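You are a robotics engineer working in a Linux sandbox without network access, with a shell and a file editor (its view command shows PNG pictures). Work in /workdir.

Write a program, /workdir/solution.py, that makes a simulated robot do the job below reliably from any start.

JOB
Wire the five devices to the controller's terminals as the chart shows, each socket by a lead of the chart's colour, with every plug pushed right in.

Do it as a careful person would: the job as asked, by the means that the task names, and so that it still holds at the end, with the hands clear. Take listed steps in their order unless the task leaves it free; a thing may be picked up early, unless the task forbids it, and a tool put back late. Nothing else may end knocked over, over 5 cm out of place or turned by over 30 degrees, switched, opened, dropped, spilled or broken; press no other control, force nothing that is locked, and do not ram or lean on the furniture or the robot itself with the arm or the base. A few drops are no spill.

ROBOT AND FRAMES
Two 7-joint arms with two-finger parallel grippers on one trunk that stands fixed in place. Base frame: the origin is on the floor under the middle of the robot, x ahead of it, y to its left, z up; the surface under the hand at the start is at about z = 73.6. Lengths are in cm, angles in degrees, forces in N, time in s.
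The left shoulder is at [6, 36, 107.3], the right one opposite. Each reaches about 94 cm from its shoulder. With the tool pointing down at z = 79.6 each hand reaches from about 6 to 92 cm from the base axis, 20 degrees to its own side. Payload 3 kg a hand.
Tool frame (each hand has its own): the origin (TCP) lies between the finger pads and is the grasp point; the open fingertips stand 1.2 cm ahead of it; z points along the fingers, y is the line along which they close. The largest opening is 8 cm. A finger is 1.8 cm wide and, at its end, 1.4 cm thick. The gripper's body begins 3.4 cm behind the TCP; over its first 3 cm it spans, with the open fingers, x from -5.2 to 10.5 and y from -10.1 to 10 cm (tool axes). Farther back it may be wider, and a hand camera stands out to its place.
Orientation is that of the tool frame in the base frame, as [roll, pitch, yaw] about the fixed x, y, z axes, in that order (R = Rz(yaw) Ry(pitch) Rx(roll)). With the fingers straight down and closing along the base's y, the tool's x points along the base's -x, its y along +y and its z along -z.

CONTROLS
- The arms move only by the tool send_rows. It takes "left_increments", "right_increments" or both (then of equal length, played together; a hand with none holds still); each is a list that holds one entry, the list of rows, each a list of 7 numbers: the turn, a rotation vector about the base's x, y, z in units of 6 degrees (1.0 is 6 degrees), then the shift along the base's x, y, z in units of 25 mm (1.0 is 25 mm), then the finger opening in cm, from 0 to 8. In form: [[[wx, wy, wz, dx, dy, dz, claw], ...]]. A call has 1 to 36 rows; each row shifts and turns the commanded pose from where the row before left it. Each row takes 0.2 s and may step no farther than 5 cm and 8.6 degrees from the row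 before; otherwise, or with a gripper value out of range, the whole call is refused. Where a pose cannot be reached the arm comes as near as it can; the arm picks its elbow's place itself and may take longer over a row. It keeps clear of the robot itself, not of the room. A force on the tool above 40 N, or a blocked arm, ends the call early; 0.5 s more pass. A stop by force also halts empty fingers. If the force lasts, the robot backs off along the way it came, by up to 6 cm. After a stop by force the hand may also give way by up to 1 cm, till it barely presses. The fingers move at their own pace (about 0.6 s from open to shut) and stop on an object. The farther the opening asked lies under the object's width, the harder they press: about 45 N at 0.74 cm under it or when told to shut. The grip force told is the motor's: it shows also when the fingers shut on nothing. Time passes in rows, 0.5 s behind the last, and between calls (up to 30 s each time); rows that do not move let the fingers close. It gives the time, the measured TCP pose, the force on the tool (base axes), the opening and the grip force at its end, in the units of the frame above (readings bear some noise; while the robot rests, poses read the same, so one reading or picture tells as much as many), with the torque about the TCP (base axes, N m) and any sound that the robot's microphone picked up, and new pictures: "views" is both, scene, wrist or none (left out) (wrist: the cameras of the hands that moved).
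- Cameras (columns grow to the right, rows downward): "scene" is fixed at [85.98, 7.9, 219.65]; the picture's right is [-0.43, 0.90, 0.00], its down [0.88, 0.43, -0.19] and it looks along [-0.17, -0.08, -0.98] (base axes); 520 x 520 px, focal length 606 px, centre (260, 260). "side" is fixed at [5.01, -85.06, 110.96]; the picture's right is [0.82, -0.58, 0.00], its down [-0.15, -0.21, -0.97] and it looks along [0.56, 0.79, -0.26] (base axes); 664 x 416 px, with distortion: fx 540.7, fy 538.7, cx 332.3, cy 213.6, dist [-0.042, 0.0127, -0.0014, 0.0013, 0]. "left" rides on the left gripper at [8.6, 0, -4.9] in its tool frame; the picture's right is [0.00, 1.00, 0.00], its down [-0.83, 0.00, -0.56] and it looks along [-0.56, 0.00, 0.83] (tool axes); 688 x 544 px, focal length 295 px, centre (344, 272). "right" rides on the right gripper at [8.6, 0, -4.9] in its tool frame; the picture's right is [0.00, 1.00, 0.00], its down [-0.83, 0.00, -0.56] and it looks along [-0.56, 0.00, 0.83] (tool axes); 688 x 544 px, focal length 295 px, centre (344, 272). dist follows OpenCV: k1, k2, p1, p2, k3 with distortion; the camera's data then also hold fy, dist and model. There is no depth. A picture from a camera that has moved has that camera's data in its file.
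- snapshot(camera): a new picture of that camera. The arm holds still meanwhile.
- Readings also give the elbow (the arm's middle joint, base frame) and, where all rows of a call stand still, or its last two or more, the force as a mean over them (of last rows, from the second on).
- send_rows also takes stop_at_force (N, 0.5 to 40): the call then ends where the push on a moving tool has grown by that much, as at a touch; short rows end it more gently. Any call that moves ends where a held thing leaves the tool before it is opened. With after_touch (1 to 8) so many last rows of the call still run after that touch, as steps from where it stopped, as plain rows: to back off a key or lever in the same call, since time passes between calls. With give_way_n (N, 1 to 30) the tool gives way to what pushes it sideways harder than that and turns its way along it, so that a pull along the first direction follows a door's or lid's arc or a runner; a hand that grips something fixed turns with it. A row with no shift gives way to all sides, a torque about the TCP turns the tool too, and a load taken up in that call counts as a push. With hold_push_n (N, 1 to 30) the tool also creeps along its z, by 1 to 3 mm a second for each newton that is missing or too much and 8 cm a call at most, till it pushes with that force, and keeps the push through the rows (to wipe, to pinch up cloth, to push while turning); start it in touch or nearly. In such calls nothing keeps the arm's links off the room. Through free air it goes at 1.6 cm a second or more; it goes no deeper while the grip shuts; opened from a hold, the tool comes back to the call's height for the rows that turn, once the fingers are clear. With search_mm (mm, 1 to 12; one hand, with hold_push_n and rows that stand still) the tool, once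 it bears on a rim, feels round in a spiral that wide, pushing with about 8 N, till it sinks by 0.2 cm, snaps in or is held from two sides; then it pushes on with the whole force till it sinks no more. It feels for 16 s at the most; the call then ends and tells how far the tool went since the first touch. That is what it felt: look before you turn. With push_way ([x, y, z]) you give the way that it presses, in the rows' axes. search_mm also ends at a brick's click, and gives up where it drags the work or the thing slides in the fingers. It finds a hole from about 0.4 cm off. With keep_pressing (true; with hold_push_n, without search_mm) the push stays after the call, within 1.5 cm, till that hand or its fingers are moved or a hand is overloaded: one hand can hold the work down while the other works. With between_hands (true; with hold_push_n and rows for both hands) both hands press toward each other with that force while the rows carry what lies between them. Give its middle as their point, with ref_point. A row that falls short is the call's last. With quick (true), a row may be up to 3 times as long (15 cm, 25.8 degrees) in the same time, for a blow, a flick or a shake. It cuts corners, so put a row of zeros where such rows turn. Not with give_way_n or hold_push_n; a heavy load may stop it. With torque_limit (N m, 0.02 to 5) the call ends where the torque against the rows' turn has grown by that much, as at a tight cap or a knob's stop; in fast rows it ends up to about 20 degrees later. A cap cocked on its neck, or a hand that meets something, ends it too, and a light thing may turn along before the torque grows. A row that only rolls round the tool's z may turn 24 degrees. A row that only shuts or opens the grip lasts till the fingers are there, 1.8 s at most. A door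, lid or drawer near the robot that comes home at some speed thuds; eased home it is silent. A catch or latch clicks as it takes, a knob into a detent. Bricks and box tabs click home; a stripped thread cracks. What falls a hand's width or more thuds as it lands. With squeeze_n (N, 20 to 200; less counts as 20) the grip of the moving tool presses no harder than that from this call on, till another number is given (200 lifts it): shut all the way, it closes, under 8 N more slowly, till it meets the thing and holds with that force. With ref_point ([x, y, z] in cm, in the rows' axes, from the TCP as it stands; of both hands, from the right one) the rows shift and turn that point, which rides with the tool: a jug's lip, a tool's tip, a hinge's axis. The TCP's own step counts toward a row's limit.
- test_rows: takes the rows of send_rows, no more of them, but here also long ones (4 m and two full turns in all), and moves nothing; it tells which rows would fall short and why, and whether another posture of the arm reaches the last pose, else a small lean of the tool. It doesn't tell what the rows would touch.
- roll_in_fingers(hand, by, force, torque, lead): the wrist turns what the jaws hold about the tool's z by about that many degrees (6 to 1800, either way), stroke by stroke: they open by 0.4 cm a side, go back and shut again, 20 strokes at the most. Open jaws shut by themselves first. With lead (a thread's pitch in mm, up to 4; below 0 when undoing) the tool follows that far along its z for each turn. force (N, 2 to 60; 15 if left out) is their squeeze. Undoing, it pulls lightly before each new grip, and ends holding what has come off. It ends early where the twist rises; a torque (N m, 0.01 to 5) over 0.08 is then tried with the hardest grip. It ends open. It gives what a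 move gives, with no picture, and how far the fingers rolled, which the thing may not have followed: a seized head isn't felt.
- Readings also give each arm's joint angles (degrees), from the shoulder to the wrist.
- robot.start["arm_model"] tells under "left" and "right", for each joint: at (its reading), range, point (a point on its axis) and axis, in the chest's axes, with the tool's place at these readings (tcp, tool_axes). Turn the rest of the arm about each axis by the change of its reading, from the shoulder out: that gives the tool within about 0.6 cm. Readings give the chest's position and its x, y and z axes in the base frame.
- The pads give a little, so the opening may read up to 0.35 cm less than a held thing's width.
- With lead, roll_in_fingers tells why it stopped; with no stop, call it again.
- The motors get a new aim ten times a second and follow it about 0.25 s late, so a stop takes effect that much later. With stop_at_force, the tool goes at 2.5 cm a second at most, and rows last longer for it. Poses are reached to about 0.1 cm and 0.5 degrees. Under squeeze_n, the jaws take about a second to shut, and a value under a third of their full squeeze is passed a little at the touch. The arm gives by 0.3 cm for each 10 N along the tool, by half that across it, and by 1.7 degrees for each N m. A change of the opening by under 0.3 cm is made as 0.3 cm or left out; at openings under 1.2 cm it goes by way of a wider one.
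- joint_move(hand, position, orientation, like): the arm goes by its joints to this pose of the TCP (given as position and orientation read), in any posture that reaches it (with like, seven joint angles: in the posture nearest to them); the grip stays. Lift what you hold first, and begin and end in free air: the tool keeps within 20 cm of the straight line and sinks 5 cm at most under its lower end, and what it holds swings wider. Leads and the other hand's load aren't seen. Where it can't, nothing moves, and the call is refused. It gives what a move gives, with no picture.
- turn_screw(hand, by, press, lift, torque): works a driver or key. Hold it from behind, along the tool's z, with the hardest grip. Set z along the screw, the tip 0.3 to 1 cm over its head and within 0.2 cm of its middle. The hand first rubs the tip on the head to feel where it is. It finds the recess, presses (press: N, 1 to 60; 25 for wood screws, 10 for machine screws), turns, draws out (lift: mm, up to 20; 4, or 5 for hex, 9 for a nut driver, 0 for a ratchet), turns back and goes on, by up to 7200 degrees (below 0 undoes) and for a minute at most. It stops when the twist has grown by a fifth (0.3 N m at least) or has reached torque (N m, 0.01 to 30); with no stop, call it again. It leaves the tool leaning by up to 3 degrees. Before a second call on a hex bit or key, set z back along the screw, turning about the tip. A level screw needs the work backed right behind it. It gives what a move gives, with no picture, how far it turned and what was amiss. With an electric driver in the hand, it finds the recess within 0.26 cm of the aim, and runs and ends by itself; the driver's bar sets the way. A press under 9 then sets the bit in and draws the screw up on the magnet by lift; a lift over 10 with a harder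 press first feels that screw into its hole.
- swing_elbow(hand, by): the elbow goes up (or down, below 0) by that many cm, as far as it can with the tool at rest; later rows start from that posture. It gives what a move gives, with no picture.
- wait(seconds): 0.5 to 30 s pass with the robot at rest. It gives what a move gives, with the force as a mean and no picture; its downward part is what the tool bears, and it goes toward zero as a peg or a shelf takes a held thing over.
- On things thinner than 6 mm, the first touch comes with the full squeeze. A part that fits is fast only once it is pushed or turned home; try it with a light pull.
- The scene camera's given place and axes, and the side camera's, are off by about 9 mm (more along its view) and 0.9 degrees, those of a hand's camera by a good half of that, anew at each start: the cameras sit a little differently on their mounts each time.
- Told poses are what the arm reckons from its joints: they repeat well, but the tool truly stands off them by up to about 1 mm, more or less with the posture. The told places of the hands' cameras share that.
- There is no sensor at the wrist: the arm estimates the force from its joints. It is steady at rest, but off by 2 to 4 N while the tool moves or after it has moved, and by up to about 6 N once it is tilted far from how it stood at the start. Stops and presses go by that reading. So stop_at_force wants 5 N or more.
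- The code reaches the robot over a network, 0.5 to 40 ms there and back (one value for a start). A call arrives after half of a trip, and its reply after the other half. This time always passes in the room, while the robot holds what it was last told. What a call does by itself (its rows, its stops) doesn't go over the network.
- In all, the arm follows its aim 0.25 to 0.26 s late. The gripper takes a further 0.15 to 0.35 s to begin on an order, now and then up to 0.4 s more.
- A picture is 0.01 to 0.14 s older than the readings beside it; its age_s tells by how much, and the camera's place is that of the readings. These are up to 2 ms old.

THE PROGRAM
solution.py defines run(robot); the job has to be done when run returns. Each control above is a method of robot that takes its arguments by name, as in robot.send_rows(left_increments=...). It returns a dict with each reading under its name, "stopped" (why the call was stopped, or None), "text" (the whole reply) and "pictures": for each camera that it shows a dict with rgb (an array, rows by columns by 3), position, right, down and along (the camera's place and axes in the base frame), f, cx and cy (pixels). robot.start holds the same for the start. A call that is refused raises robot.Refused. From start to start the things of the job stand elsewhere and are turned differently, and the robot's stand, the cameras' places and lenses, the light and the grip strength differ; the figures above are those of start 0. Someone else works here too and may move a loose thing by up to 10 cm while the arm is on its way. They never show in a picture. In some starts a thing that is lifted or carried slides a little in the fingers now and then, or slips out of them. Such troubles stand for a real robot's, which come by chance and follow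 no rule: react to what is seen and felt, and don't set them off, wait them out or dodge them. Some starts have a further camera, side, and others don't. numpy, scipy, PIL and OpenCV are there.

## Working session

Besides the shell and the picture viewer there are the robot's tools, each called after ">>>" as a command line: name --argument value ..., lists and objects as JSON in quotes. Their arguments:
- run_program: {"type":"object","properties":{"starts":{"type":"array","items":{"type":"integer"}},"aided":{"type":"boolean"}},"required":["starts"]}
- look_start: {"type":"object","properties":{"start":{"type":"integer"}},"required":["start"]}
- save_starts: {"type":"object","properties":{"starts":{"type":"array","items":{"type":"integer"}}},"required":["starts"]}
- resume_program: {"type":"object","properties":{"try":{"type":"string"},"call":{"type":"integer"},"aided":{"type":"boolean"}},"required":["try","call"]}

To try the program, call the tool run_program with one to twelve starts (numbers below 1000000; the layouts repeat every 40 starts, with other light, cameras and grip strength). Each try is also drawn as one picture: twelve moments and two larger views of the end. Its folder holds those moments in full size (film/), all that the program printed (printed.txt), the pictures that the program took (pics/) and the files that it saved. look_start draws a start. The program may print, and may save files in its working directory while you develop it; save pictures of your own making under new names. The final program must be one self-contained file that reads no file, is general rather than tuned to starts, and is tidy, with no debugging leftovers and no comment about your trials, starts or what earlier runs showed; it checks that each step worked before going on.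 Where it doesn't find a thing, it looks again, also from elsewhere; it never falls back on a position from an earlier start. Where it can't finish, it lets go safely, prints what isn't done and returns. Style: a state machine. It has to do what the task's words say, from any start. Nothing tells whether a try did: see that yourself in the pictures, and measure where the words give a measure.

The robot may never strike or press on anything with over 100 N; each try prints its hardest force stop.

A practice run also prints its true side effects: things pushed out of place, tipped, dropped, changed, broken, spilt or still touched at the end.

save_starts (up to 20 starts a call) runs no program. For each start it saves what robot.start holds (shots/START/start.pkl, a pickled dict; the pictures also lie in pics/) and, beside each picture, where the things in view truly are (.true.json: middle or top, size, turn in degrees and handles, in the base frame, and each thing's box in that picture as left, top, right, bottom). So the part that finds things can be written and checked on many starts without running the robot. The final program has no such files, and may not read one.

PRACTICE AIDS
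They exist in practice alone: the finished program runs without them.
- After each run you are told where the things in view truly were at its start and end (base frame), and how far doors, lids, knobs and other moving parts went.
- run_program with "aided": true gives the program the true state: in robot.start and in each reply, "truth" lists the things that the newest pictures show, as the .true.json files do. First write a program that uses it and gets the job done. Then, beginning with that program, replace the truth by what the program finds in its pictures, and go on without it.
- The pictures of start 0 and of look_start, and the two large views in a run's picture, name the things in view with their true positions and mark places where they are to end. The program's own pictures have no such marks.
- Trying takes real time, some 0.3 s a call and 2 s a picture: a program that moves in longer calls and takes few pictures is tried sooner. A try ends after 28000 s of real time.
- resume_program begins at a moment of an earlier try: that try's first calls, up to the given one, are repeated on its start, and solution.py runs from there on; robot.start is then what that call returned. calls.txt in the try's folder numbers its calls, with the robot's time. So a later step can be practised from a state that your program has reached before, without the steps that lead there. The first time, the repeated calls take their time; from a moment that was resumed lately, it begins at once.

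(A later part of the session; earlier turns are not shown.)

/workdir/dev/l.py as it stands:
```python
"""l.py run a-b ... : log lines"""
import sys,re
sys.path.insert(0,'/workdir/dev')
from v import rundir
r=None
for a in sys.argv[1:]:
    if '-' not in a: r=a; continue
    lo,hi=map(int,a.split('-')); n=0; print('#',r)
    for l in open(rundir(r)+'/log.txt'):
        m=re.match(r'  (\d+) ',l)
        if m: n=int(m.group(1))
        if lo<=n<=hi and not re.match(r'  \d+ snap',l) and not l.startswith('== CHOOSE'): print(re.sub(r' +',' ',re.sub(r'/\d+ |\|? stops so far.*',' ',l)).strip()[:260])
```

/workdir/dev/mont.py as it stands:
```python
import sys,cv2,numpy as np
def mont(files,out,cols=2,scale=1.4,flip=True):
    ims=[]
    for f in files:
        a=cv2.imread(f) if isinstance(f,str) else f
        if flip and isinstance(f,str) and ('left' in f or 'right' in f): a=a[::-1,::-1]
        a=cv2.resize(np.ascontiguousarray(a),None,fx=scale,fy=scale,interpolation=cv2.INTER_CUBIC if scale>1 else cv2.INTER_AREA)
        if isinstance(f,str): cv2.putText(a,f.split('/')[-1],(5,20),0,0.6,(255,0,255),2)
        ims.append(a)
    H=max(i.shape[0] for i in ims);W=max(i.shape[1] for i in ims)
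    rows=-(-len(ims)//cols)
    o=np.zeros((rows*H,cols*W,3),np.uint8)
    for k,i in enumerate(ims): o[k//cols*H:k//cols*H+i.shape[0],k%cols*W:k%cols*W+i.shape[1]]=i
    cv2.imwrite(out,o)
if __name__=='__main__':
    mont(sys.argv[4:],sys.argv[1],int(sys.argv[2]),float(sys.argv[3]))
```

>>> run_program --starts '[40,41,44,46,48,50,52,56,57,60,61,63]'

```text
start 40: the program ran to its end; ended at 1474 s after 703 calls; force stops 0; side effects: none; picture: runs/035_start40/film.png
truly, at the start (base frame, cm): red patch lead middle [48.2, 14.8, 73.9]; red plug middle [48.6, 4.9, 74.3], turned 120.0 degrees; red plug middle [51.9, 5.6, 74.3], turned 153.0 degrees; red patch lead middle [82.3, 28.0, 73.9]; red plug middle [80.7, 18.8, 74.3], turned -173.0 degrees; red plug middle [84.3, 17.7, 74.3], turned 157.0 degrees; yellow patch lead middle [53.1, 27.3, 73.9]; yellow plug middle [52.4, 18.3, 74.3], turned -165.0 degrees; yellow plug middle [54.3, 16.8, 74.3], turned 162.0 degrees; yellow patch lead middle [42.3, -31.0, 73.9]; yellow plug middle [42.7, -19.9, 74.3], turned 153.0 degrees; yellow plug middle [43.1, -23.8, 74.8], turned 112.0 degrees; green patch lead middle [61.5, 35.8, 73.9]; green plug middle [57.6, 26.8, 74.3], turned -8.0 degrees; green plug middle [61.9, 25.5, 74.3], turned 165.0 degrees; green patch lead middle [54.9, -36.4, 73.9]
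truly, at the end (base frame, cm): red patch lead middle [61.4, 7.1, 77.2]; red plug middle [70.1, 9.2, 84.0], turned -85.0 degrees; red plug middle [63.5, 9.5, 77.0], turned 90.0 degrees; red patch lead middle [58.7, 2.5, 80.0]; red plug middle [69.9, 5.4, 84.0], turned -142.0 degrees; red plug middle [62.8, -5.6, 77.0], turned 85.0 degrees; yellow patch lead middle [60.3, 0.8, 77.1]; yellow plug middle [69.7, 1.6, 84.0], turned -92.0 degrees; yellow plug middle [63.3, 5.7, 77.0], turned -93.0 degrees; yellow patch lead middle [58.2, -3.2, 80.9]; yellow plug middle [62.6, -9.4, 77.0], turned 87.0 degrees; yellow plug middle [69.5, -2.2, 84.0], turned 86.0 degrees; green patch lead middle [57.0, -11.8, 81.3]; green plug middle [69.1, -9.7, 84.0], turned -97.0 degrees; green plug middle [62.4, -13.2, 77.0], turned 91.0 degrees; green patch lead middle [59.9, -4.8, 77.2]
All ten leads are plugged in as the chart shows.
tries {'D1': 2, 'D4': 2, 'D5': 2} sounds {'snap'} clock 1474.2 gaps {'D2': 0.04, 'D5': 0.03, 'T0': -0.04, 'T6': 0.05, 'D8': 0.03, 'T3': 0.06, 'T9': 0.0, 'D1': 0.0, 'D7': 0.05, 'T2': 0.04, 'D4': 0.01, 'T5': 0.04, 'T8': 0.04, 'D0': -0.01, 'T1': 0.07, 'D3': 0.04, 'D9': 0.03, 'T4': 0.02, 'D6': 0.02, 'T7': 0.07}

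start 41: the program ran to its end; ended at 1680 s after 826 calls; force stops 0; side effects: none; picture: runs/035_start41/film.png
truly, at the start (base frame, cm): red patch lead middle [37.5, 19.6, 73.4]; red plug middle [37.9, 9.8, 73.8], turned 136.0 degrees; red plug middle [41.2, 10.4, 73.8], turned 65.0 degrees; red patch lead middle [63.0, 32.2, 73.4]; red plug middle [55.5, 25.4, 73.8], turned 114.0 degrees; red plug middle [58.1, 24.3, 73.8], turned 121.0 degrees; yellow patch lead middle [39.7, 32.4, 73.4]; yellow plug middle [39.9, 22.5, 73.8], turned 161.0 degrees; yellow plug middle [43.3, 23.2, 73.8], turned 173.0 degrees; yellow patch lead middle [48.1, -22.9, 73.4]; yellow plug middle [40.9, -16.2, 73.8], turned -154.0 degrees; yellow plug middle [43.5, -14.1, 73.8], turned 56.0 degrees; green patch lead middle [45.6, 34.7, 73.4]; green plug middle [46.1, 24.8, 73.8], turned 136.0 degrees; green plug middle [49.5, 25.6, 73.8], turned 64.0 degrees; green patch lead middle [53.2, -17.6, 73.5]
truly, at the end (base frame, cm): red patch lead middle [49.7, 14.8, 76.5]; red plug middle [57.9, 18.8, 83.3], turned -79.0 degrees; red plug middle [51.6, 17.7, 76.5], turned -175.0 degrees; red patch lead middle [48.1, 9.2, 80.1]; red plug middle [58.6, 15.2, 83.3], turned -79.0 degrees; red plug middle [54.1, 3.2, 76.5], turned 99.0 degrees; yellow patch lead middle [49.0, 4.5, 80.3]; yellow plug middle [59.8, 7.9, 83.2], turned -84.0 degrees; yellow plug middle [54.7, -0.4, 76.5], turned 99.0 degrees; yellow patch lead middle [50.8, 8.6, 76.5]; yellow plug middle [52.2, 14.1, 76.5], turned -80.0 degrees; yellow plug middle [59.2, 11.6, 83.3], turned 97.0 degrees; green patch lead middle [50.8, 2.9, 76.7]; green plug middle [60.4, 4.3, 83.3], turned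 -82.0 degrees; green plug middle [52.9, 10.5, 76.5], turned 101.0 degrees; green patch lead middle [50.0, -0.7, 80.4]
All ten leads are plugged in as the chart shows.
tries {'D0': 2, 'D2': 2, 'D3': 4, 'D4': 3, 'D6': 2} sounds {'snap'} clock 1679.8 gaps {'D2': 0.06, 'D5': 0.04, 'T0': -0.02, 'T6': 0.03, 'D8': 0.06, 'T3': 0.04, 'T9': -0.04, 'D1': 0.04, 'D7': 0.04, 'T2': 0.05, 'D4': 0.05, 'T5': 0.06, 'T8': 0.05, 'D0': -0.01, 'T1': 0.0, 'D3': 0.05, 'D9': 0.05, 'T4': 0.05, 'D6': 0.03, 'T7': -0.01}

start 44: the program ran to its end; ended at 2345 s after 1161 calls; force stops 1, the hardest at 40 N; side effects: none; picture: runs/035_start44/film.png
truly, at the start (base frame, cm): red patch lead middle [56.6, 9.3, 75.4]; red plug middle [49.4, 3.0, 75.4], turned 135.0 degrees; red plug middle [51.9, 0.7, 75.4], turned 135.0 degrees; red patch lead middle [71.5, 24.0, 75.0]; red plug middle [67.4, 14.6, 75.4], turned -3.0 degrees; red plug middle [76.4, 14.6, 75.4], turned -147.0 degrees; yellow patch lead middle [42.4, 21.1, 75.0]; yellow plug middle [44.5, 11.5, 75.4], turned 171.0 degrees; yellow plug middle [47.6, 12.8, 75.4], turned -171.0 degrees; yellow patch lead middle [48.0, -24.8, 75.4]; yellow plug middle [43.0, -16.6, 75.4], turned -155.0 degrees; yellow plug middle [46.1, -15.1, 75.4], turned -154.0 degrees; green patch lead middle [58.0, 20.6, 75.0]; green plug middle [54.7, 11.9, 75.4], turned 156.0 degrees; green plug middle [57.9, 10.5, 75.4], turned 115.0 degrees; green patch lead middle [46.3, -30.3, 75.0]
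truly, at the end (base frame, cm): red patch lead middle [54.4, 6.9, 78.3]; red plug middle [64.8, 7.8, 84.5], turned -95.0 degrees; red plug middle [58.6, 8.1, 77.9], turned -94.0 degrees; red patch lead middle [53.8, 1.5, 80.6]; red plug middle [64.6, 4.2, 84.5], turned -97.0 degrees; red plug middle [57.9, -6.0, 77.9], turned 68.0 degrees; yellow patch lead middle [53.1, -3.5, 81.6]; yellow plug middle [64.2, -2.8, 84.5], turned -101.0 degrees; yellow plug middle [57.7, -9.6, 77.9], turned -93.0 degrees; yellow patch lead middle [56.1, -0.4, 78.0]; yellow plug middle [58.4, 4.6, 77.9], turned -88.0 degrees; yellow plug middle [64.4, 0.7, 84.5], turned 89.0 degrees; green patch lead middle [55.2, -15.3, 79.7]; green plug middle [63.8, -9.9, 84.5], turned -95.0 degrees; green plug middle [57.5, -13.1, 77.9], turned -94.0 degrees; green patch lead middle [54.5, -5.8, 78.2]
All ten leads are plugged in as the chart shows.
tries {'D0': 6, 'T0': 6, 'D1': 6, 'T2': 6, 'D2': 6, 'T4': 6, 'D3': 6, 'T7': 6, 'D4': 6, 'T1': 6, 'D5': 6, 'T3': 6, 'D6': 6, 'T5': 6, 'D7': 7, 'T8': 6, 'D8': 6, 'T6': 6, 'D9': 6, 'T9': 6} sounds {'snap', 'pop'} clock 2344.6 gaps {'D2': 0.01, 'D5': 0.01, 'T0': -0.05, 'T6': 0.01, 'D8': 0.04, 'T3': -0.01, 'T9': -0.05, 'D1': 0.01, 'D7': -0.01, 'T2': -0.01, 'D4': 0.02, 'T5': 0.0, 'T8': -0.01, 'D0': -0.01, 'T1': -0.03, 'D3': 0.01, 'D9': 0.06, 'T4': -0.03, 'D6': -0.02, 'T7': 0.02}

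start 46: the program ran to its end; ended at 1490 s after 745 calls; force stops 0; side effects: none; picture: runs/035_start46/film.png
truly, at the start (base frame, cm): red patch lead middle [34.7, 7.2, 73.3]; red plug middle [35.1, -2.9, 73.6], turned 42.0 degrees; red plug middle [36.9, -1.6, 73.6], turned 172.0 degrees; red patch lead middle [60.9, 31.1, 73.3]; red plug middle [56.8, 22.2, 73.6], turned 139.0 degrees; red plug middle [60.1, 21.3, 73.6], turned 0.0 degrees; yellow patch lead middle [33.7, 5.7, 73.6]; yellow plug middle [41.4, -2.2, 73.7], turned -91.0 degrees; yellow plug middle [43.7, 7.5, 73.7], turned -74.0 degrees; yellow patch lead middle [38.3, -45.8, 73.3]; yellow plug middle [38.9, -36.1, 73.6], turned 0.0 degrees; yellow plug middle [42.3, -36.9, 73.6], turned -10.0 degrees; green patch lead middle [45.2, 19.2, 73.3]; green plug middle [44.7, 10.0, 73.6], turned 16.0 degrees; green plug middle [47.8, 9.3, 73.6], turned 19.0 degrees; green patch lead middle [44.3, -34.6, 73.3]
truly, at the end (base frame, cm): red patch lead middle [48.1, 5.0, 76.3]; red plug middle [56.0, 8.9, 82.7], turned -72.0 degrees; red plug middle [49.9, 7.9, 76.2], turned -98.0 degrees; red patch lead middle [46.7, 0.4, 79.0]; red plug middle [56.6, 5.4, 82.7], turned -82.0 degrees; red plug middle [52.3, -6.1, 76.2], turned 98.0 degrees; yellow patch lead middle [48.7, -1.1, 76.3]; yellow plug middle [57.2, 2.0, 82.7], turned -84.0 degrees; yellow plug middle [50.5, 4.4, 76.2], turned 103.0 degrees; yellow patch lead middle [47.2, -4.8, 80.0]; yellow plug middle [52.9, -9.5, 76.2], turned -91.0 degrees; yellow plug middle [57.8, -1.5, 82.7], turned 98.0 degrees; green patch lead middle [47.7, -12.2, 80.4]; green plug middle [59.0, -8.5, 82.7], turned -87.0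 degrees; green plug middle [53.5, -13.0, 76.2], turned 112.0 degrees; green patch lead middle [49.7, -6.6, 76.4]
All ten leads are plugged in as the chart shows.
tries {'D0': 3, 'D6': 2, 'D7': 2} sounds {'snap'} clock 1490.2 gaps {'D2': 0.06, 'D5': 0.04, 'T0': -0.08, 'T6': 0.03, 'D8': 0.04, 'T3': 0.06, 'T9': -0.07, 'D1': 0.03, 'D7': 0.03, 'T2': 0.07, 'D4': 0.04, 'T5': 0.06, 'T8': -0.02, 'D0': -0.15, 'T1': 0.0, 'D3': 0.05, 'D9': 0.02, 'T4': -0.01, 'D6': 0.03, 'T7': 0.05}

start 48: the program ran to its end; ended at 1666 s after 828 calls; force stops 0; side effects: none; picture: runs/035_start48/film.png
truly, at the start (base frame, cm): red patch lead middle [47.9, 2.9, 73.6]; red plug middle [47.4, -6.4, 73.9], turned 168.0 degrees; red plug middle [49.4, -7.0, 73.9], turned 8.0 degrees; red patch lead middle [69.4, 14.1, 73.6]; red plug middle [62.4, 7.1, 73.9], turned 70.0 degrees; red plug middle [65.2, 5.2, 73.9], turned -17.0 degrees; yellow patch lead middle [38.6, 12.5, 73.6]; yellow plug middle [35.2, 2.9, 73.9], turned 161.0 degrees; yellow plug middle [40.3, 2.7, 73.9], turned 170.0 degrees; yellow patch lead middle [41.6, -36.5, 73.6]; yellow plug middle [44.2, -27.1, 73.9], turned 143.0 degrees; yellow plug middle [47.3, -28.5, 73.9], turned 139.0 degrees; green patch lead middle [61.7, 16.9, 73.6]; green plug middle [52.2, 17.1, 73.9], turned 103.0 degrees; green plug middle [52.1, 13.7, 73.9], turned -19.0 degrees; green patch lead middle [28.2, -38.5, 73.6]
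truly, at the end (base frame, cm): red patch lead middle [53.9, -2.3, 76.7]; red plug middle [63.1, -1.2, 83.0], turned -101.0 degrees; red plug middle [57.0, -0.2, 76.5], turned 89.0 degrees; red patch lead middle [51.9, -6.0, 79.0]; red plug middle [62.5, -4.7, 83.0], turned -107.0 degrees; red plug middle [54.8, -14.2, 76.5], turned 109.0 degrees; yellow patch lead middle [50.5, -11.1, 80.6]; yellow plug middle [61.4, -11.6, 83.0], turned -100.0 degrees; yellow plug middle [54.3, -17.7, 76.5], turned 82.0 degrees; yellow patch lead middle [53.4, -8.4, 76.5]; yellow plug middle [56.4, -3.7, 76.5], turned -99.0 degrees; yellow plug middle [62.0, -8.1, 83.0], turned 72.0 degrees; green patch lead middle [48.4, -18.9, 80.7]; green plug middle [60.4, -18.6, 83.0], turned -117.0 degrees; green plug middle [53.8, -21.2, 76.5], turned 85.0 degrees; green patch lead middle [51.6, -13.2, 76.6]
All ten leads are plugged in as the chart shows.
tries {'D0': 3, 'D5': 4} sounds {'snap'} clock 1666.5 gaps {'D2': 0.03, 'D5': 0.06, 'T0': 0.0, 'T6': 0.1, 'D8': 0.09, 'T3': 0.1, 'T9': 0.06, 'D1': 0.01, 'D7': 0.08, 'T2': 0.05, 'D4': 0.06, 'T5': 0.12, 'T8': 0.04, 'D0': 0.03, 'T1': 0.01, 'D3': 0.04, 'D9': 0.07, 'T4': 0.05, 'D6': 0.06, 'T7': 0.11}

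start 50: the program ran to its end; ended at 1634 s after 790 calls; force stops 0; side effects: none; picture: runs/035_start50/film.png
truly, at the start (base frame, cm): red patch lead middle [57.7, 6.5, 75.2]; red plug middle [52.1, 0.1, 75.5], turned -33.0 degrees; red plug middle [51.8, -2.4, 75.5], turned -42.0 degrees; red patch lead middle [76.1, 15.7, 75.5]; red plug middle [77.8, 4.9, 75.5], turned 18.0 degrees; red plug middle [84.0, 9.6, 75.5], turned -137.0 degrees; yellow patch lead middle [46.3, 10.7, 75.2]; yellow plug middle [44.3, -0.1, 75.5], turned 88.0 degrees; yellow plug middle [50.6, 2.3, 75.5], turned -177.0 degrees; yellow patch lead middle [42.0, -29.2, 75.2]; yellow plug middle [46.9, -21.3, 75.5], turned -6.0 degrees; yellow plug middle [49.0, -25.8, 75.5], turned 173.0 degrees; green patch lead middle [63.5, 25.4, 75.2]; green plug middle [57.7, 15.9, 75.5], turned 12.0 degrees; green plug middle [66.1, 15.8, 75.5], turned -1.0 degrees; green patch lead middle [45.1, -49.1, 75.2]
truly, at the end (base frame, cm): red patch lead middle [58.0, 1.1, 79.2]; red plug middle [69.0, -0.4, 85.1], turned 148.0 degrees; red plug middle [62.8, 1.2, 78.2], turned -102.0 degrees; red patch lead middle [56.6, -5.0, 81.2]; red plug middle [68.1, -4.0, 85.1], turned -105.0 degrees; red plug middle [59.2, -13.3, 78.2], turned 74.0 degrees; yellow patch lead middle [54.8, -10.2, 82.1]; yellow plug middle [66.3, -11.3, 85.1], turned -107.0 degrees; yellow plug middle [58.3, -16.9, 78.2], turned 76.0 degrees; yellow patch lead middle [58.7, 0.2, 80.8]; yellow plug middle [61.9, -2.5, 78.2], turned -95.0 degrees; yellow plug middle [67.2, -7.6, 85.1], turned 39.0 degrees; green patch lead middle [55.8, -12.0, 78.4]; green plug middle [65.4, -14.9, 85.1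], turned -113.0 degrees; green plug middle [61.0, -6.1, 78.2], turned 80.0 degrees; green patch lead middle [52.4, -17.8, 82.5]
All ten leads are plugged in as the chart shows.
tries {'D0': 4, 'D3': 2, 'D4': 3, 'D5': 2} sounds {'snap'} clock 1634.4 gaps {'D2': 0.04, 'D5': 0.01, 'T0': -0.03, 'T6': 0.01, 'D8': -0.03, 'T3': 0.02, 'T9': -0.1, 'D1': 0.02, 'D7': -0.08, 'T2': 0.06, 'D4': 0.01, 'T5': 0.04, 'T8': -0.02, 'D0': 0.03, 'T1': 0.03, 'D3': 0.04, 'D9': 0.0, 'T4': 0.03, 'D6': 0.01, 'T7': -0.01}

start 52: the program ran to its end; ended at 1359 s after 669 calls; force stops 0; side effects: none; picture: runs/035_start52/film.png
truly, at the start (base frame, cm): red patch lead middle [51.8, 33.8, 73.9]; red plug middle [42.5, 31.7, 74.1], turned 127.0 degrees; red plug middle [48.2, 23.4, 74.1], turned -172.0 degrees; red patch lead middle [72.0, 38.8, 74.0]; red plug middle [72.6, 28.5, 74.1], turned 4.0 degrees; red plug middle [76.6, 30.6, 74.1], turned 13.0 degrees; yellow patch lead middle [43.9, 22.3, 73.8]; yellow plug middle [47.9, 13.3, 74.1], turned -160.0 degrees; yellow plug middle [50.7, 15.2, 74.1], turned -155.0 degrees; yellow patch lead middle [61.0, -18.9, 73.8]; yellow plug middle [57.1, -9.9, 74.1], turned -178.0 degrees; yellow plug middle [60.4, -9.1, 74.1], turned 177.0 degrees; green patch lead middle [53.4, 30.9, 73.8]; green plug middle [57.4, 21.9, 74.1], turned 120.0 degrees; green plug middle [60.2, 23.9, 74.1], turned 32.0 degrees; green patch lead middle [59.2, -28.4, 73.8]
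truly, at the end (base frame, cm): red patch lead middle [57.5, 17.1, 78.6]; red plug middle [68.9, 17.5, 83.1], turned -91.0 degrees; red plug middle [62.8, 17.4, 76.6], turned -90.0 degrees; red patch lead middle [58.4, 10.2, 79.8]; red plug middle [69.0, 14.0, 83.1], turned -90.0 degrees; red plug middle [63.2, 3.3, 76.7], turned 140.0 degrees; yellow patch lead middle [60.6, 8.7, 76.7]; yellow plug middle [69.1, 10.5, 83.1], turned -94.0 degrees; yellow plug middle [62.9, 13.9, 76.6], turned 96.0 degrees; yellow patch lead middle [58.3, 5.3, 80.4]; yellow plug middle [63.3, -0.2, 76.7], turned -163.0 degrees; yellow plug middle [69.2, 7.0, 83.1], turned 89.0 degrees; green patch lead middle [57.7, -1.9, 80.8]; green plug middle [69.4, -0.1, 83.1], turned -98.0 degrees; green plug middle [63.4, -3.7, 76.6], turned 94.0 degrees; green patch lead middle [60.4, 3.2, 76.8]
All ten leads are plugged in as the chart shows.
tries {'D5': 2} sounds {'snap'} clock 1358.9 gaps {'D2': 0.03, 'D5': 0.04, 'T0': -0.04, 'T6': 0.05, 'D8': 0.02, 'T3': 0.08, 'T9': -0.01, 'D1': 0.03, 'D7': -0.0, 'T2': 0.07, 'D4': 0.04, 'T5': 0.08, 'T8': -0.0, 'D0': 0.04, 'T1': 0.0, 'D3': 0.02, 'D9': 0.01, 'T4': 0.04, 'D6': 0.03, 'T7': 0.05}

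start 56: the program ran to its end; ended at 1588 s after 757 calls; force stops 0; side effects: none; picture: runs/035_start56/film.png
truly, at the start (base frame, cm): red patch lead middle [50.8, 25.6, 73.5]; red plug middle [51.9, 15.9, 73.8], turned 111.0 degrees; red plug middle [55.2, 16.5, 73.8], turned 101.0 degrees; red patch lead middle [76.6, 47.6, 73.5]; red plug middle [67.1, 43.0, 73.8], turned -59.0 degrees; red plug middle [73.0, 38.0, 73.8], turned 142.0 degrees; yellow patch lead middle [39.0, 25.6, 73.4]; yellow plug middle [44.8, 16.9, 73.8], turned -155.0 degrees; yellow plug middle [45.3, 19.0, 73.8], turned -151.0 degrees; yellow patch lead middle [67.1, -14.5, 73.8]; yellow plug middle [60.3, -7.4, 73.8], turned 42.0 degrees; yellow plug middle [63.1, -5.4, 73.8], turned -112.0 degrees; green patch lead middle [51.8, 33.4, 73.5]; green plug middle [54.9, 24.0, 73.8], turned 98.0 degrees; green plug middle [57.9, 25.6, 73.8], turned 82.0 degrees; green patch lead middle [59.8, -27.6, 73.5]
truly, at the end (base frame, cm): red patch lead middle [56.9, 21.0, 76.9]; red plug middle [66.5, 24.3, 83.4], turned -74.0 degrees; red plug middle [60.1, 23.1, 76.5], turned -85.0 degrees; red patch lead middle [57.1, 14.9, 79.7]; red plug middle [67.2, 20.6, 83.4], turned -80.0 degrees; red plug middle [62.8, 8.4, 76.5], turned 29.0 degrees; yellow patch lead middle [59.5, 13.8, 76.6]; yellow plug middle [67.9, 16.9, 83.4], turned -78.0 degrees; yellow plug middle [60.8, 19.4, 76.5], turned 112.0 degrees; yellow patch lead middle [57.7, 9.2, 80.6]; yellow plug middle [63.6, 4.7, 76.5], turned -80.0 degrees; yellow plug middle [68.6, 13.2, 83.4], turned 100.0 degrees; green patch lead middle [58.6, 4.3, 80.5]; green plug middle [70.0, 5.9, 83.4], turned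 -81.0 degrees; green plug middle [64.2, 1.0, 76.5], turned 95.0 degrees; green patch lead middle [59.8, 8.6, 76.7]
All ten leads are plugged in as the chart shows.
tries {'D0': 2, 'D1': 2, 'D5': 2, 'D6': 2, 'D8': 2} sounds {'snap'} clock 1587.8 gaps {'D2': 0.01, 'D5': 0.01, 'T0': -0.06, 'T6': 0.03, 'D8': 0.0, 'T3': 0.02, 'T9': -0.01, 'D1': 0.02, 'D7': 0.04, 'T2': 0.0, 'D4': 0.03, 'T5': 0.03, 'T8': 0.06, 'D0': -0.01, 'T1': -0.03, 'D3': 0.01, 'D9': 0.02, 'T4': 0.01, 'D6': 0.03, 'T7': 0.03}

start 57: the program ran to its end; ended at 1355 s after 669 calls; force stops 0; side effects: none; picture: runs/035_start57/film.png
truly, at the start (base frame, cm): red patch lead middle [42.7, 19.8, 74.1]; red plug middle [39.5, 10.5, 74.4], turned 77.0 degrees; red plug middle [42.9, 9.9, 74.4], turned 0.0 degrees; red patch lead middle [57.9, 40.4, 74.1]; red plug middle [57.1, 30.6, 74.4], turned 161.0 degrees; red plug middle [60.5, 30.9, 74.4], turned 20.0 degrees; yellow patch lead middle [39.5, 27.9, 74.1]; yellow plug middle [37.8, 18.2, 74.4], turned 10.0 degrees; yellow plug middle [43.0, 18.4, 74.4], turned -156.0 degrees; yellow patch lead middle [42.5, -23.7, 74.1]; yellow plug middle [40.6, -16.4, 74.4], turned -143.0 degrees; yellow plug middle [45.0, -14.3, 74.4], turned 27.0 degrees; green patch lead middle [38.6, 41.1, 74.1]; green plug middle [42.3, 30.7, 74.4], turned 25.0 degrees; green plug middle [44.8, 35.3, 74.4], turned -151.0 degrees; green patch lead middle [52.0, -36.0, 74.1]
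truly, at the end (base frame, cm): red patch lead middle [46.3, 14.3, 77.3]; red plug middle [56.3, 17.5, 83.5], turned -80.0 degrees; red plug middle [50.3, 16.1, 77.0], turned 117.0 degrees; red patch lead middle [47.5, 8.5, 79.4]; red plug middle [57.1, 14.0, 83.5], turned -80.0 degrees; red plug middle [53.4, 2.3, 77.0], turned 102.0 degrees; yellow patch lead middle [49.5, 4.4, 79.6]; yellow plug middle [58.6, 7.1, 83.5], turned -77.0 degrees; yellow plug middle [54.1, -1.1, 77.0], turned 97.0 degrees; yellow patch lead middle [46.4, 12.3, 79.3]; yellow plug middle [51.0, 12.7, 77.0], turned 110.0 degrees; yellow plug middle [57.8, 10.5, 83.5], turned -33.0 degrees; green patch lead middle [50.6, -7.0, 80.3]; green plug middle [60.9, -3.3, 83.5], turned -80.0 degrees; green plug middle [56.4, -11.5, 77.0], turned -13.0 degrees; green patch lead middle [49.3, -5.0, 81.2]
All ten leads are plugged in as the chart shows.
tries {} sounds {'snap', 'thud'} clock 1355.5 gaps {'D2': 0.04, 'D5': 0.05, 'T0': -0.02, 'T6': 0.06, 'D8': 0.04, 'T3': 0.06, 'T9': -0.03, 'D1': 0.02, 'D7': 0.07, 'T2': 0.06, 'D4': 0.04, 'T5': 0.07, 'T8': 0.0, 'D0': 0.05, 'T1': -0.01, 'D3': 0.05, 'D9': 0.01, 'T4': 0.03, 'D6': 0.03, 'T7': 0.1}

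start 60: the program ran to its end; ended at 1638 s after 794 calls; force stops 0; side effects: none; picture: runs/035_start60/film.png
truly, at the start (base frame, cm): red patch lead middle [35.8, 50.3, 74.0]; red plug middle [34.6, 37.8, 74.2], turned -179.0 degrees; red plug middle [45.0, 46.8, 74.3], turned -2.0 degrees; red patch lead middle [61.8, 61.7, 73.9]; red plug middle [62.2, 52.3, 74.2], turned -160.0 degrees; red plug middle [67.3, 53.1, 74.2], turned -139.0 degrees; yellow patch lead middle [48.2, 41.0, 74.5]; yellow plug middle [50.3, 36.3, 74.2], turned 150.0 degrees; yellow plug middle [53.5, 35.4, 74.2], turned 163.0 degrees; yellow patch lead middle [58.3, 1.1, 73.9]; yellow plug middle [55.1, 8.5, 74.2], turned -141.0 degrees; yellow plug middle [57.6, 10.8, 74.2], turned 46.0 degrees; green patch lead middle [42.9, 53.1, 73.9]; green plug middle [49.1, 44.0, 74.2], turned 54.0 degrees; green plug middle [51.6, 49.8, 74.2], turned -121.0 degrees; green patch lead middle [44.6, -6.2, 73.9]
truly, at the end (base frame, cm): red patch lead middle [53.7, 35.2, 79.0]; red plug middle [60.8, 40.7, 83.6], turned -78.0 degrees; red plug middle [54.6, 39.2, 76.9], turned 107.0 degrees; red patch lead middle [52.4, 31.7, 79.1]; red plug middle [61.6, 37.1, 83.6], turned -77.0 degrees; red plug middle [58.0, 25.0, 76.9], turned -50.0 degrees; yellow patch lead middle [56.4, 35.1, 80.2]; yellow plug middle [62.5, 33.6, 83.7], turned -31.0 degrees; yellow plug middle [55.4, 35.6, 76.9], turned 122.0 degrees; yellow patch lead middle [53.2, 26.3, 78.9]; yellow plug middle [58.9, 21.4, 76.9], turned -77.0 degrees; yellow plug middle [63.4, 30.0, 83.6], turned 102.0 degrees; green patch lead middle [54.1, 17.9, 81.0]; green plug middle [65.1, 22.9, 83.6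], turned -82.0 degrees; green plug middle [59.8, 17.8, 76.9], turned -88.0 degrees; green patch lead middle [55.1, 24.8, 77.0]
All ten leads are plugged in as the chart shows.
tries {'D0': 2, 'D1': 3, 'D5': 2, 'D9': 2} sounds {'snap'} clock 1637.8 gaps {'D2': 0.08, 'D5': 0.04, 'T0': -0.02, 'T6': 0.01, 'D8': 0.07, 'T3': 0.03, 'T9': -0.04, 'D1': 0.05, 'D7': 0.07, 'T2': -0.03, 'D4': 0.04, 'T5': 0.04, 'T8': -0.08, 'D0': 0.04, 'T1': 0.01, 'D3': 0.07, 'D9': 0.06, 'T4': -0.01, 'D6': 0.07, 'T7': -0.01}

start 61: the program ran to its end; ended at 1445 s after 716 calls; force stops 0; side effects: none; picture: runs/035_start61/film.png
truly, at the start (base frame, cm): red patch lead middle [58.7, 19.9, 75.1]; red plug middle [51.6, 12.0, 75.4], turned 138.0 degrees; red plug middle [55.2, 11.9, 75.4], turned 142.0 degrees; red patch lead middle [84.9, 27.8, 75.1]; red plug middle [76.6, 23.7, 75.4], turned 15.0 degrees; red plug middle [82.2, 16.8, 75.4], turned 78.0 degrees; yellow patch lead middle [43.7, 28.7, 75.1]; yellow plug middle [46.1, 18.6, 75.4], turned -168.0 degrees; yellow plug middle [49.7, 21.4, 75.4], turned -154.0 degrees; yellow patch lead middle [40.4, -29.3, 75.0]; yellow plug middle [44.1, -19.7, 75.4], turned -26.0 degrees; yellow plug middle [48.3, -24.5, 75.4], turned -71.0 degrees; green patch lead middle [56.6, 38.4, 75.1]; green plug middle [56.7, 28.0, 75.4], turned 20.0 degrees; green plug middle [61.2, 30.0, 75.4], turned 13.0 degrees; green patch lead middle [58.2, -24.5, 75.1]
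truly, at the end (base frame, cm): red patch lead middle [61.8, 13.4, 78.0]; red plug middle [70.4, 15.9, 84.6], turned -92.0 degrees; red plug middle [64.2, 16.0, 78.0], turned 117.0 degrees; red patch lead middle [59.9, 9.5, 80.5]; red plug middle [70.3, 12.3, 84.6], turned -91.0 degrees; red plug middle [63.9, 1.7, 78.0], turned 74.0 degrees; yellow patch lead middle [61.7, 7.3, 78.1]; yellow plug middle [70.2, 8.7, 84.6], turned -90.0 degrees; yellow plug middle [64.1, 12.4, 78.0], turned -92.0 degrees; yellow patch lead middle [59.1, 3.3, 82.4]; yellow plug middle [63.8, -1.8, 78.0], turned -92.0 degrees; yellow plug middle [70.2, 5.2, 84.6], turned -90.0 degrees; green patch lead middle [60.9, 1.9, 78.1]; green plug middle [70.1, 1.6, 84.6], turned -92.0 degrees; green plug middle [64.0, 8.9, 78.0], turned 94.0 degrees; green patch lead middle [59.9, -0.1, 79.8]
All ten leads are plugged in as the chart shows.
tries {'D4': 2, 'D6': 3, 'D8': 2} sounds {'snap'} clock 1444.9 gaps {'D2': 0.02, 'D5': 0.02, 'T0': -0.02, 'T6': 0.02, 'D8': 0.0, 'T3': 0.04, 'T9': 0.0, 'D1': 0.01, 'D7': 0.03, 'T2': 0.01, 'D4': 0.03, 'T5': 0.03, 'T8': -0.04, 'D0': -0.1, 'T1': -0.01, 'D3': 0.02, 'D9': -0.03, 'T4': 0.03, 'D6': 0.01, 'T7': 0.06}

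start 63: the program ran to its end; ended at 1845 s after 875 calls; force stops 0; side effects: none; picture: runs/035_start63/film.png
truly, at the start (base frame, cm): red patch lead middle [60.8, 6.9, 73.7]; red plug middle [54.9, -0.8, 73.8], turned -29.0 degrees; red plug middle [57.9, -2.5, 73.8], turned -29.0 degrees; red patch lead middle [86.3, 18.1, 73.5]; red plug middle [82.1, 8.8, 73.8], turned -2.0 degrees; red plug middle [88.2, 8.0, 73.8], turned 168.0 degrees; yellow patch lead middle [52.7, 10.3, 73.5]; yellow plug middle [44.8, 4.0, 73.8], turned 143.0 degrees; yellow plug middle [51.5, -0.5, 73.8], turned 156.0 degrees; yellow patch lead middle [42.4, -45.9, 73.5]; yellow plug middle [37.3, -37.5, 73.8], turned -148.0 degrees; yellow plug middle [39.3, -36.6, 73.8], turned -168.0 degrees; green patch lead middle [64.0, 18.6, 73.5]; green plug middle [61.4, 8.5, 73.8], turned 143.0 degrees; green plug middle [67.8, 9.3, 73.8], turned -173.0 degrees; green patch lead middle [49.1, -31.0, 73.5]
truly, at the end (base frame, cm): red patch lead middle [61.0, 0.6, 77.0]; red plug middle [71.5, -0.3, 83.3], turned -79.0 degrees; red plug middle [65.2, 0.9, 76.5], turned -103.0 degrees; red patch lead middle [59.4, -5.5, 79.7]; red plug middle [70.8, -4.0, 83.3], turned -100.0 degrees; red plug middle [62.3, -13.6, 76.5], turned -91.0 degrees; yellow patch lead middle [60.9, -7.3, 76.6]; yellow plug middle [70.1, -7.6, 83.3], turned -103.0 degrees; yellow plug middle [64.4, -2.7, 76.5], turned 101.0 degrees; yellow patch lead middle [58.1, -10.6, 80.3]; yellow plug middle [61.6, -17.3, 76.5], turned -105.0 degrees; yellow plug middle [69.3, -11.2, 83.3], turned 75.0 degrees; green patch lead middle [56.1, -20.5, 80.6]; green plug middle [67.9, -18.5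, 83.3], turned -115.0 degrees; green plug middle [60.9, -20.9, 76.5], turned -97.0 degrees; green patch lead middle [59.1, -12.8, 76.8]
All ten leads are plugged in as the chart shows.
tries {'D0': 2, 'D1': 2, 'D2': 2, 'D4': 4, 'D5': 2, 'D6': 3, 'D7': 3} sounds {'snap'} clock 1844.7 gaps {'D2': 0.05, 'D5': 0.03, 'T0': -0.02, 'T6': 0.06, 'D8': 0.03, 'T3': 0.06, 'T9': 0.06, 'D1': 0.04, 'D7': 0.01, 'T2': 0.08, 'D4': 0.04, 'T5': 0.07, 'T8': 0.03, 'D0': 0.02, 'T1': 0.01, 'D3': 0.06, 'D9': 0.08, 'T4': 0.04, 'D6': 0.06, 'T7': 0.01}
```

```bash
cd /workdir; cp -r src tmp/src035; python3 dev/s.py 35.44; python3 dev/bias.py 35; grep -n "GAPS" runs/035_start44/log.txt | cut -c1-900; grep -n "STOP.*40\|STOP force\|pop" runs/035_start44/log.txt | cut -c1-200
```

```text
# 035_start44
  D0/1 CLE 26 FIN TUGl14 29
  D0/2 CLE 41 FIN GRAl4 44 CAR ALI 54 INS PRE * REL 68
  T0/1 FIN 70 GRAl0 73 CAR ALI 81 INS srch PRE * REL 96
  D1/1 CLE 98 FIN GRAr7 102 CAR ALI 111 SWE ALI 114 INS PRE * REL 128
  T2/1 FIN 131 GRAl0 134 CAR ALI 142 INS PRE * REL 156
  D2/1 CLE 158 FIN GRAr9 162 CAR ALI 171 INS PRE * REL 184
  T4/1 FIN 187 GRAr0 191 CAR ALI 199 INS srch PRE * REL 212
  D3/1 CLE 215 FIN 217 GRAl16 220 CAR ALI 230 INS PRE * REL 245
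  T7/1 FIN 249 GRAr0 253 CAR ALI 261 INS srch PRE * REL 275
  D4/1 CLE 278 FIN 280 282 GRAl16 285 CAR ALI 295 INS PRE * REL 310
  T1/1 FIN 312 GRAr0 316 CAR ALI 324 INS srch PRE * REL 339
  D5/1 CLE 341 FIN 343 345 348 GRAl11 351 CAR ALI 360 INS PRE * REL 372
  T3/1 FIN 375 GRAr0 378 CAR ALI 386 INS PRE * REL 398
  D6/1 CLE 400 FIN 405 TUGl15 408
  D6/2 CLE 420 FIN 423 GRAl14 426 CAR ALI 435 INS PRE * REL 450
  T5/1 FIN 455 GRAr0 458 CAR ALI 466 INS PRE * REL 480
  D7/1 CLE 482 FIN 485 487 490 GRAr16 493 CAR ALI 502 INS PRE * FORCE512 REL 516 518 522
  D7/2 UNP 524 POP532 CAR ALI 541 INS PRE * REL 556 558 560
  D7/3 UNP 562 POP570 CAR ALI 579 INS PRE REL 595 597 601
  D7/4 UNP 603 CAR ALI 620 INS PRE REL 636 638 640
  D7/5 UNP 642 CAR ALI 659 INS PRE REL 675 677 681
  D7/6 UNP 683 CAR ALI 700 INS PRE REL 718 720 722
  D7/7 UNP 724 CAR ALI 741 INS PRE REL 760 762 766
  D7/8 UNP 768 CAR ALI 785 INS PRE REL 801 803 805
  D7/9 UNP 807 CAR ALI 824 INS PRE REL 840 842 846
  D7/10 UNP 848 CAR ALI 865 INS PRE REL 883 885 887
  D7/11 UNP 889 CAR ALI 906 INS PRE REL 925 927 931
  D7/12 UNP 933 CAR ALI 950 INS PRE REL 966 968 970
  T8/1 FIN 972 GRAr0 975 CAR ALI 983 INS srch PRE * REL 996
  D8/1 CLE 998 FIN 1000 GRAr15 1003 CAR ALI 1012 INS PRE * REL 1024
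  T6/1 FIN 1026 GRAr0 1029 CAR ALI 1037 INS PRE * REL 1049
  D9/1 CLE 1051 FIN 1053 1055 GRAr19 1058 CAR ALI 1067 INS PRE * REL 1080
  T9/1 FIN 1084 GRAr0 1087 CAR ALI 1095 INS srch PRE * REL 1110
  T9/1 INS 1113 1115 1118 1120
  D7/7 UNP 1122 ALI 1135 SWE ALI 1138 INS PRE * REL 1150
  D7/7 INS 1153 1155 1158 1160 FIN
row 0 l n 59 failed 0 searched 10 off 0.002+-0.018 res y -0.012+-0.035 z -0.007+-0.041 fit [-0.119 -0.012] left 0.035 first y 0.032 z 0.032
   within start sd [0.009 0.025 0.038]
row 0 r n 74 failed 0 searched 12 off 0.015+-0.014 res y 0.008+-0.042 z -0.009+-0.044 fit [-0.059  0.009] left 0.042 first y 0.036 z 0.029
   within start sd [0.01  0.034 0.044]
row 1 l n 43 failed 0 searched 4 off 0.002+-0.019 res y -0.018+-0.034 z 0.015+-0.034 fit [-0.439 -0.017] left 0.033 first y 0.031 z 0.032
   within start sd [0.01  0.02  0.027]
row 1 r n 77 failed 0 searched 14 off 0.017+-0.014 res y 0.018+-0.039 z 0.015+-0.040 fit [-0.101  0.02 ] left 0.038 first y 0.033 z 0.043
   within start sd [0.01  0.023 0.032]
1509:   GAPS {'D2': [0.02, 0.01, 0.03, 0.01], 'D5': [0.03, 0.02, 0.02, 0.0], 'T0': [-0.06, -0.06, 0.0, inf], 'T6': [0.05, -0.04, 0.03, -0.04], 'D8': [0.03, -0.06, 0.0, -0.0], 'T3': [0.02, -0.06, 0.02, -0.03], 'T9': [-0.03, inf, -0.04, -0.07], 'D1': [0.02, -0.01, 0.01, -0.01], 'D7': [0.26, 0.24, 0.25, 0.22], 'T2': [0.04, -0.07, 0.01, -0.05], 'D4': [0.02, 0.01, 0.02, -0.0], 'T5': [0.07, 0.0, 0.03, 0.0], 'T8': [-0.01, -0.16, -0.01, -0.11], 'D0': [0.0, -0.07, 0.06, inf], 'T1': [0.04, -0.02, -0.02, -0.06], 'D3': [inf, 0.02, 0.02, 0.0], 'D9': [0.01, -0.5, 0.02, -0.02], 'T4': [0.02, -0.08, 0.0, -0.06], 'D6': [-0.04, 0.02, 0.01, -0.15], 'T7': [0.07, 0.03, 0.06, -0.01]}
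1566:   GAPS {'D2': [0.0, 0.02, 0.02, -0.01], 'D5': [0.0, 0.01, 0.01, 0.0], 'T0': [-0.07, -0.05, -0.03, inf], 'T6': [0.02, -0.01, 0.02, -0.01], 'D8': [0.06, -0.15, 0.11, 0.02], 'T3': [0.02, -0.03, 0.01, -0.03], 'T9': [-0.05, inf, -0.04, -0.05], 'D1': [0.02, -0.0, 0.01, -0.01], 'D7': [inf, 0.01, -0.06, -0.01], 'T2': [0.01, -0.04, 0.01, -0.05], 'D4': [0.0, 0.02, 0.02, 0.02], 'T5': [0.04, -0.01, -0.0, -0.0], 'T8': [0.0, -0.01, 0.01, -0.04], 'D0': [-0.01, -0.05, 0.07, inf], 'T1': [0.03, -0.03, -0.03, -0.06], 'D3': [inf, 0.03, 0.01, -0.0], 'D9': [0.06, 0.03, 0.05, 0.07], 'T4': [-0.0, -0.05, -0.01, -0.06], 'D6': [-0.05, 0.03, 0.01, -0.21], 'T7': [0.03, 0.05, -0.01, 0.01]}
694:  512 1073.1/1542 r[-2.37 -8.85  4.08] y0 t13.7 F[-3  1  0] w1.09 STOP the force on the tool passed its limit at 40 N (the readings are from after the stop) heard: snap | stops so far: 1, the hard
721:  532 1103.6/1593 r[-3.31 -8.83  3.69] y-0 t15.8 F[ 1 -1  0] w1.09  heard: pop | stops so far: 1, the hardest at 40 N
772:  570 1179.2/1757 r[-3.29 -8.83  3.75] y-0 t15.6 F[-2  0  1] w1.09  heard: pop | stops so far: 1, the hardest at 40 N
1323:  986 1995.0/3403 r[  3.17 -12.4   10.5 ] y0 t-0.1 F[ 0  1 -2] w1.05 STOP asked stops so far: 1, the hardest at 40 N
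1324:  987 1997.9/3407 r[  4.07 -12.37  10.52] y-0 t-0.4 F[-2  0 -1] w1.05 STOP it sank and bears again, or is held from two sides the right tool went since the first touch: [0.81, -0.01, -0.01] | sto
1481:  1098 2216.1/3683 r[  3.17 -15.97  10.38] y-0 t-0.3 F[0 0 0] w1.09 STOP asked stops so far: 1, the hardest at 40 N
1482:  1099 2219.7/3687 r[  4.1  -15.93  10.48] y-0 t-0.5 F[-1  0 -2] w1.09 STOP it sank and bears again, or is held from two sides the right tool went since the first touch: [0.95, -0.01, 0.11] | sto
```

```bash
cd /workdir && python3 dev/l.py 35.44 500-545 | cut -c1-130; python3 dev/v.py 35.44 3 0.8 502 516 518 541 579 1135
```

```text
# 35.44
500 1053.2 r[-5.43 -8.81 15.02] y-0 t14.7 F[0 0 1] w1.09
501 1056.2 r[-5.45 -8.85 4.05] y-0 t14.7 F[0 0 0] w1.09
== ALIGN D7 try 1 off [-0.53 0. 1.02] lean 14.6 skew 0.0
FIT blue [-4.65 -8.78 3.21] y-0.0 p0.3 d [0.04 0.07 0. ] dy0.0 dp0.2 [0.99 0.01] c20
FIT blue [-4.65 -8.78 3.21] y-0.0 p0.6 d [0.04 0.07 0.01] dy0.0 dp0.6 [0.99 0. ] c20
503 1057.7 r[-4.75 -8.86 4.03] y-0 t14.5 F[-2 1 0] w1.09
504 1058.8 r[-4.14 -8.76 4. ] y0 t14.5 F[-2 0 0] w1.09
== INSERT D7 try 1 off [-0.57 0.04 1.02] lean 14.4 skew 0.0
505 1060.5 r[-3.17 -8.86 4.01] y0 t14.5 F[-5 2 2] w1.09
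506 1062.7 r[-2.88 -8.82 4.01] y-0 t14.4 F[-3 2 0] w1.09
507 1063.4 r[-2.88 -8.82 4.01] y-0 t14.4 F[-1 1 0] w1.09
== PRESS D7 try 1 short 0.55
508 1065.5 r[-2.8 -8.83 4. ] y-0 t14.3 F[-6 1 1] w1.09
509 1067.7 r[-2.67 -8.8 4.01] y-0 t14.3 F[-10 0 2] w1.09
510 1069.8 r[-2.57 -8.8 4. ] y-0 t14.1 F[-15 0 0] w1.09
511 1071.9 r[-2.49 -8.8 4. ] y-0 t14.0 F[-22 -2 2] w1.09
512 1073.1 r[-2.37 -8.85 4.08] y0 t13.7 F[-3 1 0] w1.09 STOP the force on the tool passed its limit at 40 N (the readings are from
513 1073.9 r[-2.37 -8.85 4.08] y0 t13.7 F[-2 1 0] w1.09
== RELEASE D7 try 1 short 0.04
514 1075.2 r[-2.37 -8.85 4.1 ] y0 t13.7 F[-1 2 0] w2.01
515 1078.5 r[-4.05 -8.8 10.87] y0 t13.7 F[ 0 0 -1] w2.01
GAP D7 0.19
517 1080.8 r[ 2.59 -11.74 20.13] y0 t0.1 F[1 2 0] w2.01
GAP D7 0.22
519 1083.4 r[-0.39 -5.82 20.11] y-0 t0.0 F[0 1 0] w2.01
520 1085.9 r[-0.35 -5.83 20.12] y-0 t-0.1 F[ 0 0 -1] w2.01 JOINT [-27 20 52 121 -21 48 41] [ 30 12 -7 122 2 46 25]
521 1086.8 r[-0.4 -5.81 20.1 ] y-0 t-0.1 F[ 0 0 -1] w2.01
GAP D7 0.21
== UNPLUG D7 try 2
523 1089.6 r[-4.01 -8.78 10.24] y-0 t14.9 F[ 0 0 -1] w2.01
GAP D7 0.16
525 1092.5 r[-2.91 -8.85 5.55] y0 t15.1 F[0 0 0] w2.01
526 1093.8 r[-2.46 -8.83 3.78] y0 t15.3 F[0 1 2] w2.01
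527 1095.1 r[-2.35 -8.8 3.59] y-0 t15.5 F[-2 0 3] w2.01
528 1095.9 r[-2.38 -8.81 3.66] y-0 t15.7 F[-1 1 1] w2.01
529 1097.2 r[-2.39 -8.82 3.7 ] y0 t15.8 F[-1 0 1] w1.09
530 1099.3 r[-2.46 -8.83 3.68] y-0 t15.9 F[6 2 0] w1.09
531 1101.5 r[-2.85 -8.83 3.7 ] y0 t15.8 F[ 2 -1 1] w1.09
532 1103.6 r[-3.31 -8.83 3.69] y-0 t15.8 F[ 1 -1 0] w1.09 heard: pop
533 1105.7 r[-3.59 -8.83 3.74] y0 t15.7 F[0 0 0] w1.09
534 1107.9 r[-3.92 -8.82 3.66] y0 t15.7 F[0 0 1] w1.09
535 1108.6 r[-3.9 -8.81 3.61] y0 t15.7 F[0 0 0] w1.09
536 1116.3 r[-7.52 -8.83 17.69] y0 t15.7 F[ 1 0 -2] w1.09
537 1120.3 r[-7.42 -8.82 26.17] y0 t15.7 F[ 0 1 -2] w1.09
== CARRY D7 try 2 right cost 0.00 [-2.33 -8.82 3.44] y0 t15 blue None
538 1124.0 r[-7.42 -8.87 33.65] y0 t15.3 F[-1 1 0] w1.09
539 1128.3 r[-5.51 -8.83 15.08] y0 t15.5 F[-1 1 0] w1.09
540 1131.3 r[-5.46 -8.89 3.79] y0 t15.6 F[-1 1 1] w1.09
== ALIGN D7 try 2 off [-0.53 0. 0.73] lean 15.8 skew 0.0
FIT blue [-4.82 -8.83 3.23] y0.0 p-0.3 d [-0.06 0.06 -0. ] dy0.0 dp-0.1 [0.99 0.01] c22
FIT blue [-4.89 -8.83 3.24] y0.0 p-0.1 d [-0.14 0.06 -0. ] dy0.0 dp0.1 [0.99 0.01] c21
542 1132.7 r[-4.63 -8.79 3.76] y0 t16.0 F[0 1 0] w1.09
543 1133.8 r[-4.06 -8.92 3.65] y-0 t16.0 F[-1 1 0] w1.09
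== INSERT D7 try 2 off [-0.47 0.03 0.71] lean 15.9 skew 0.0
544 1135.8 r[-2.87 -8.86 3.7 ] y0 t15.5 F[-4 2 -1] w1.09
== PRESS D7 try 2 short 0.70
545 1137.9 r[-2.63 -8.82 3.69] y-0 t15.6 F[-5 -1 0] w1.09
```

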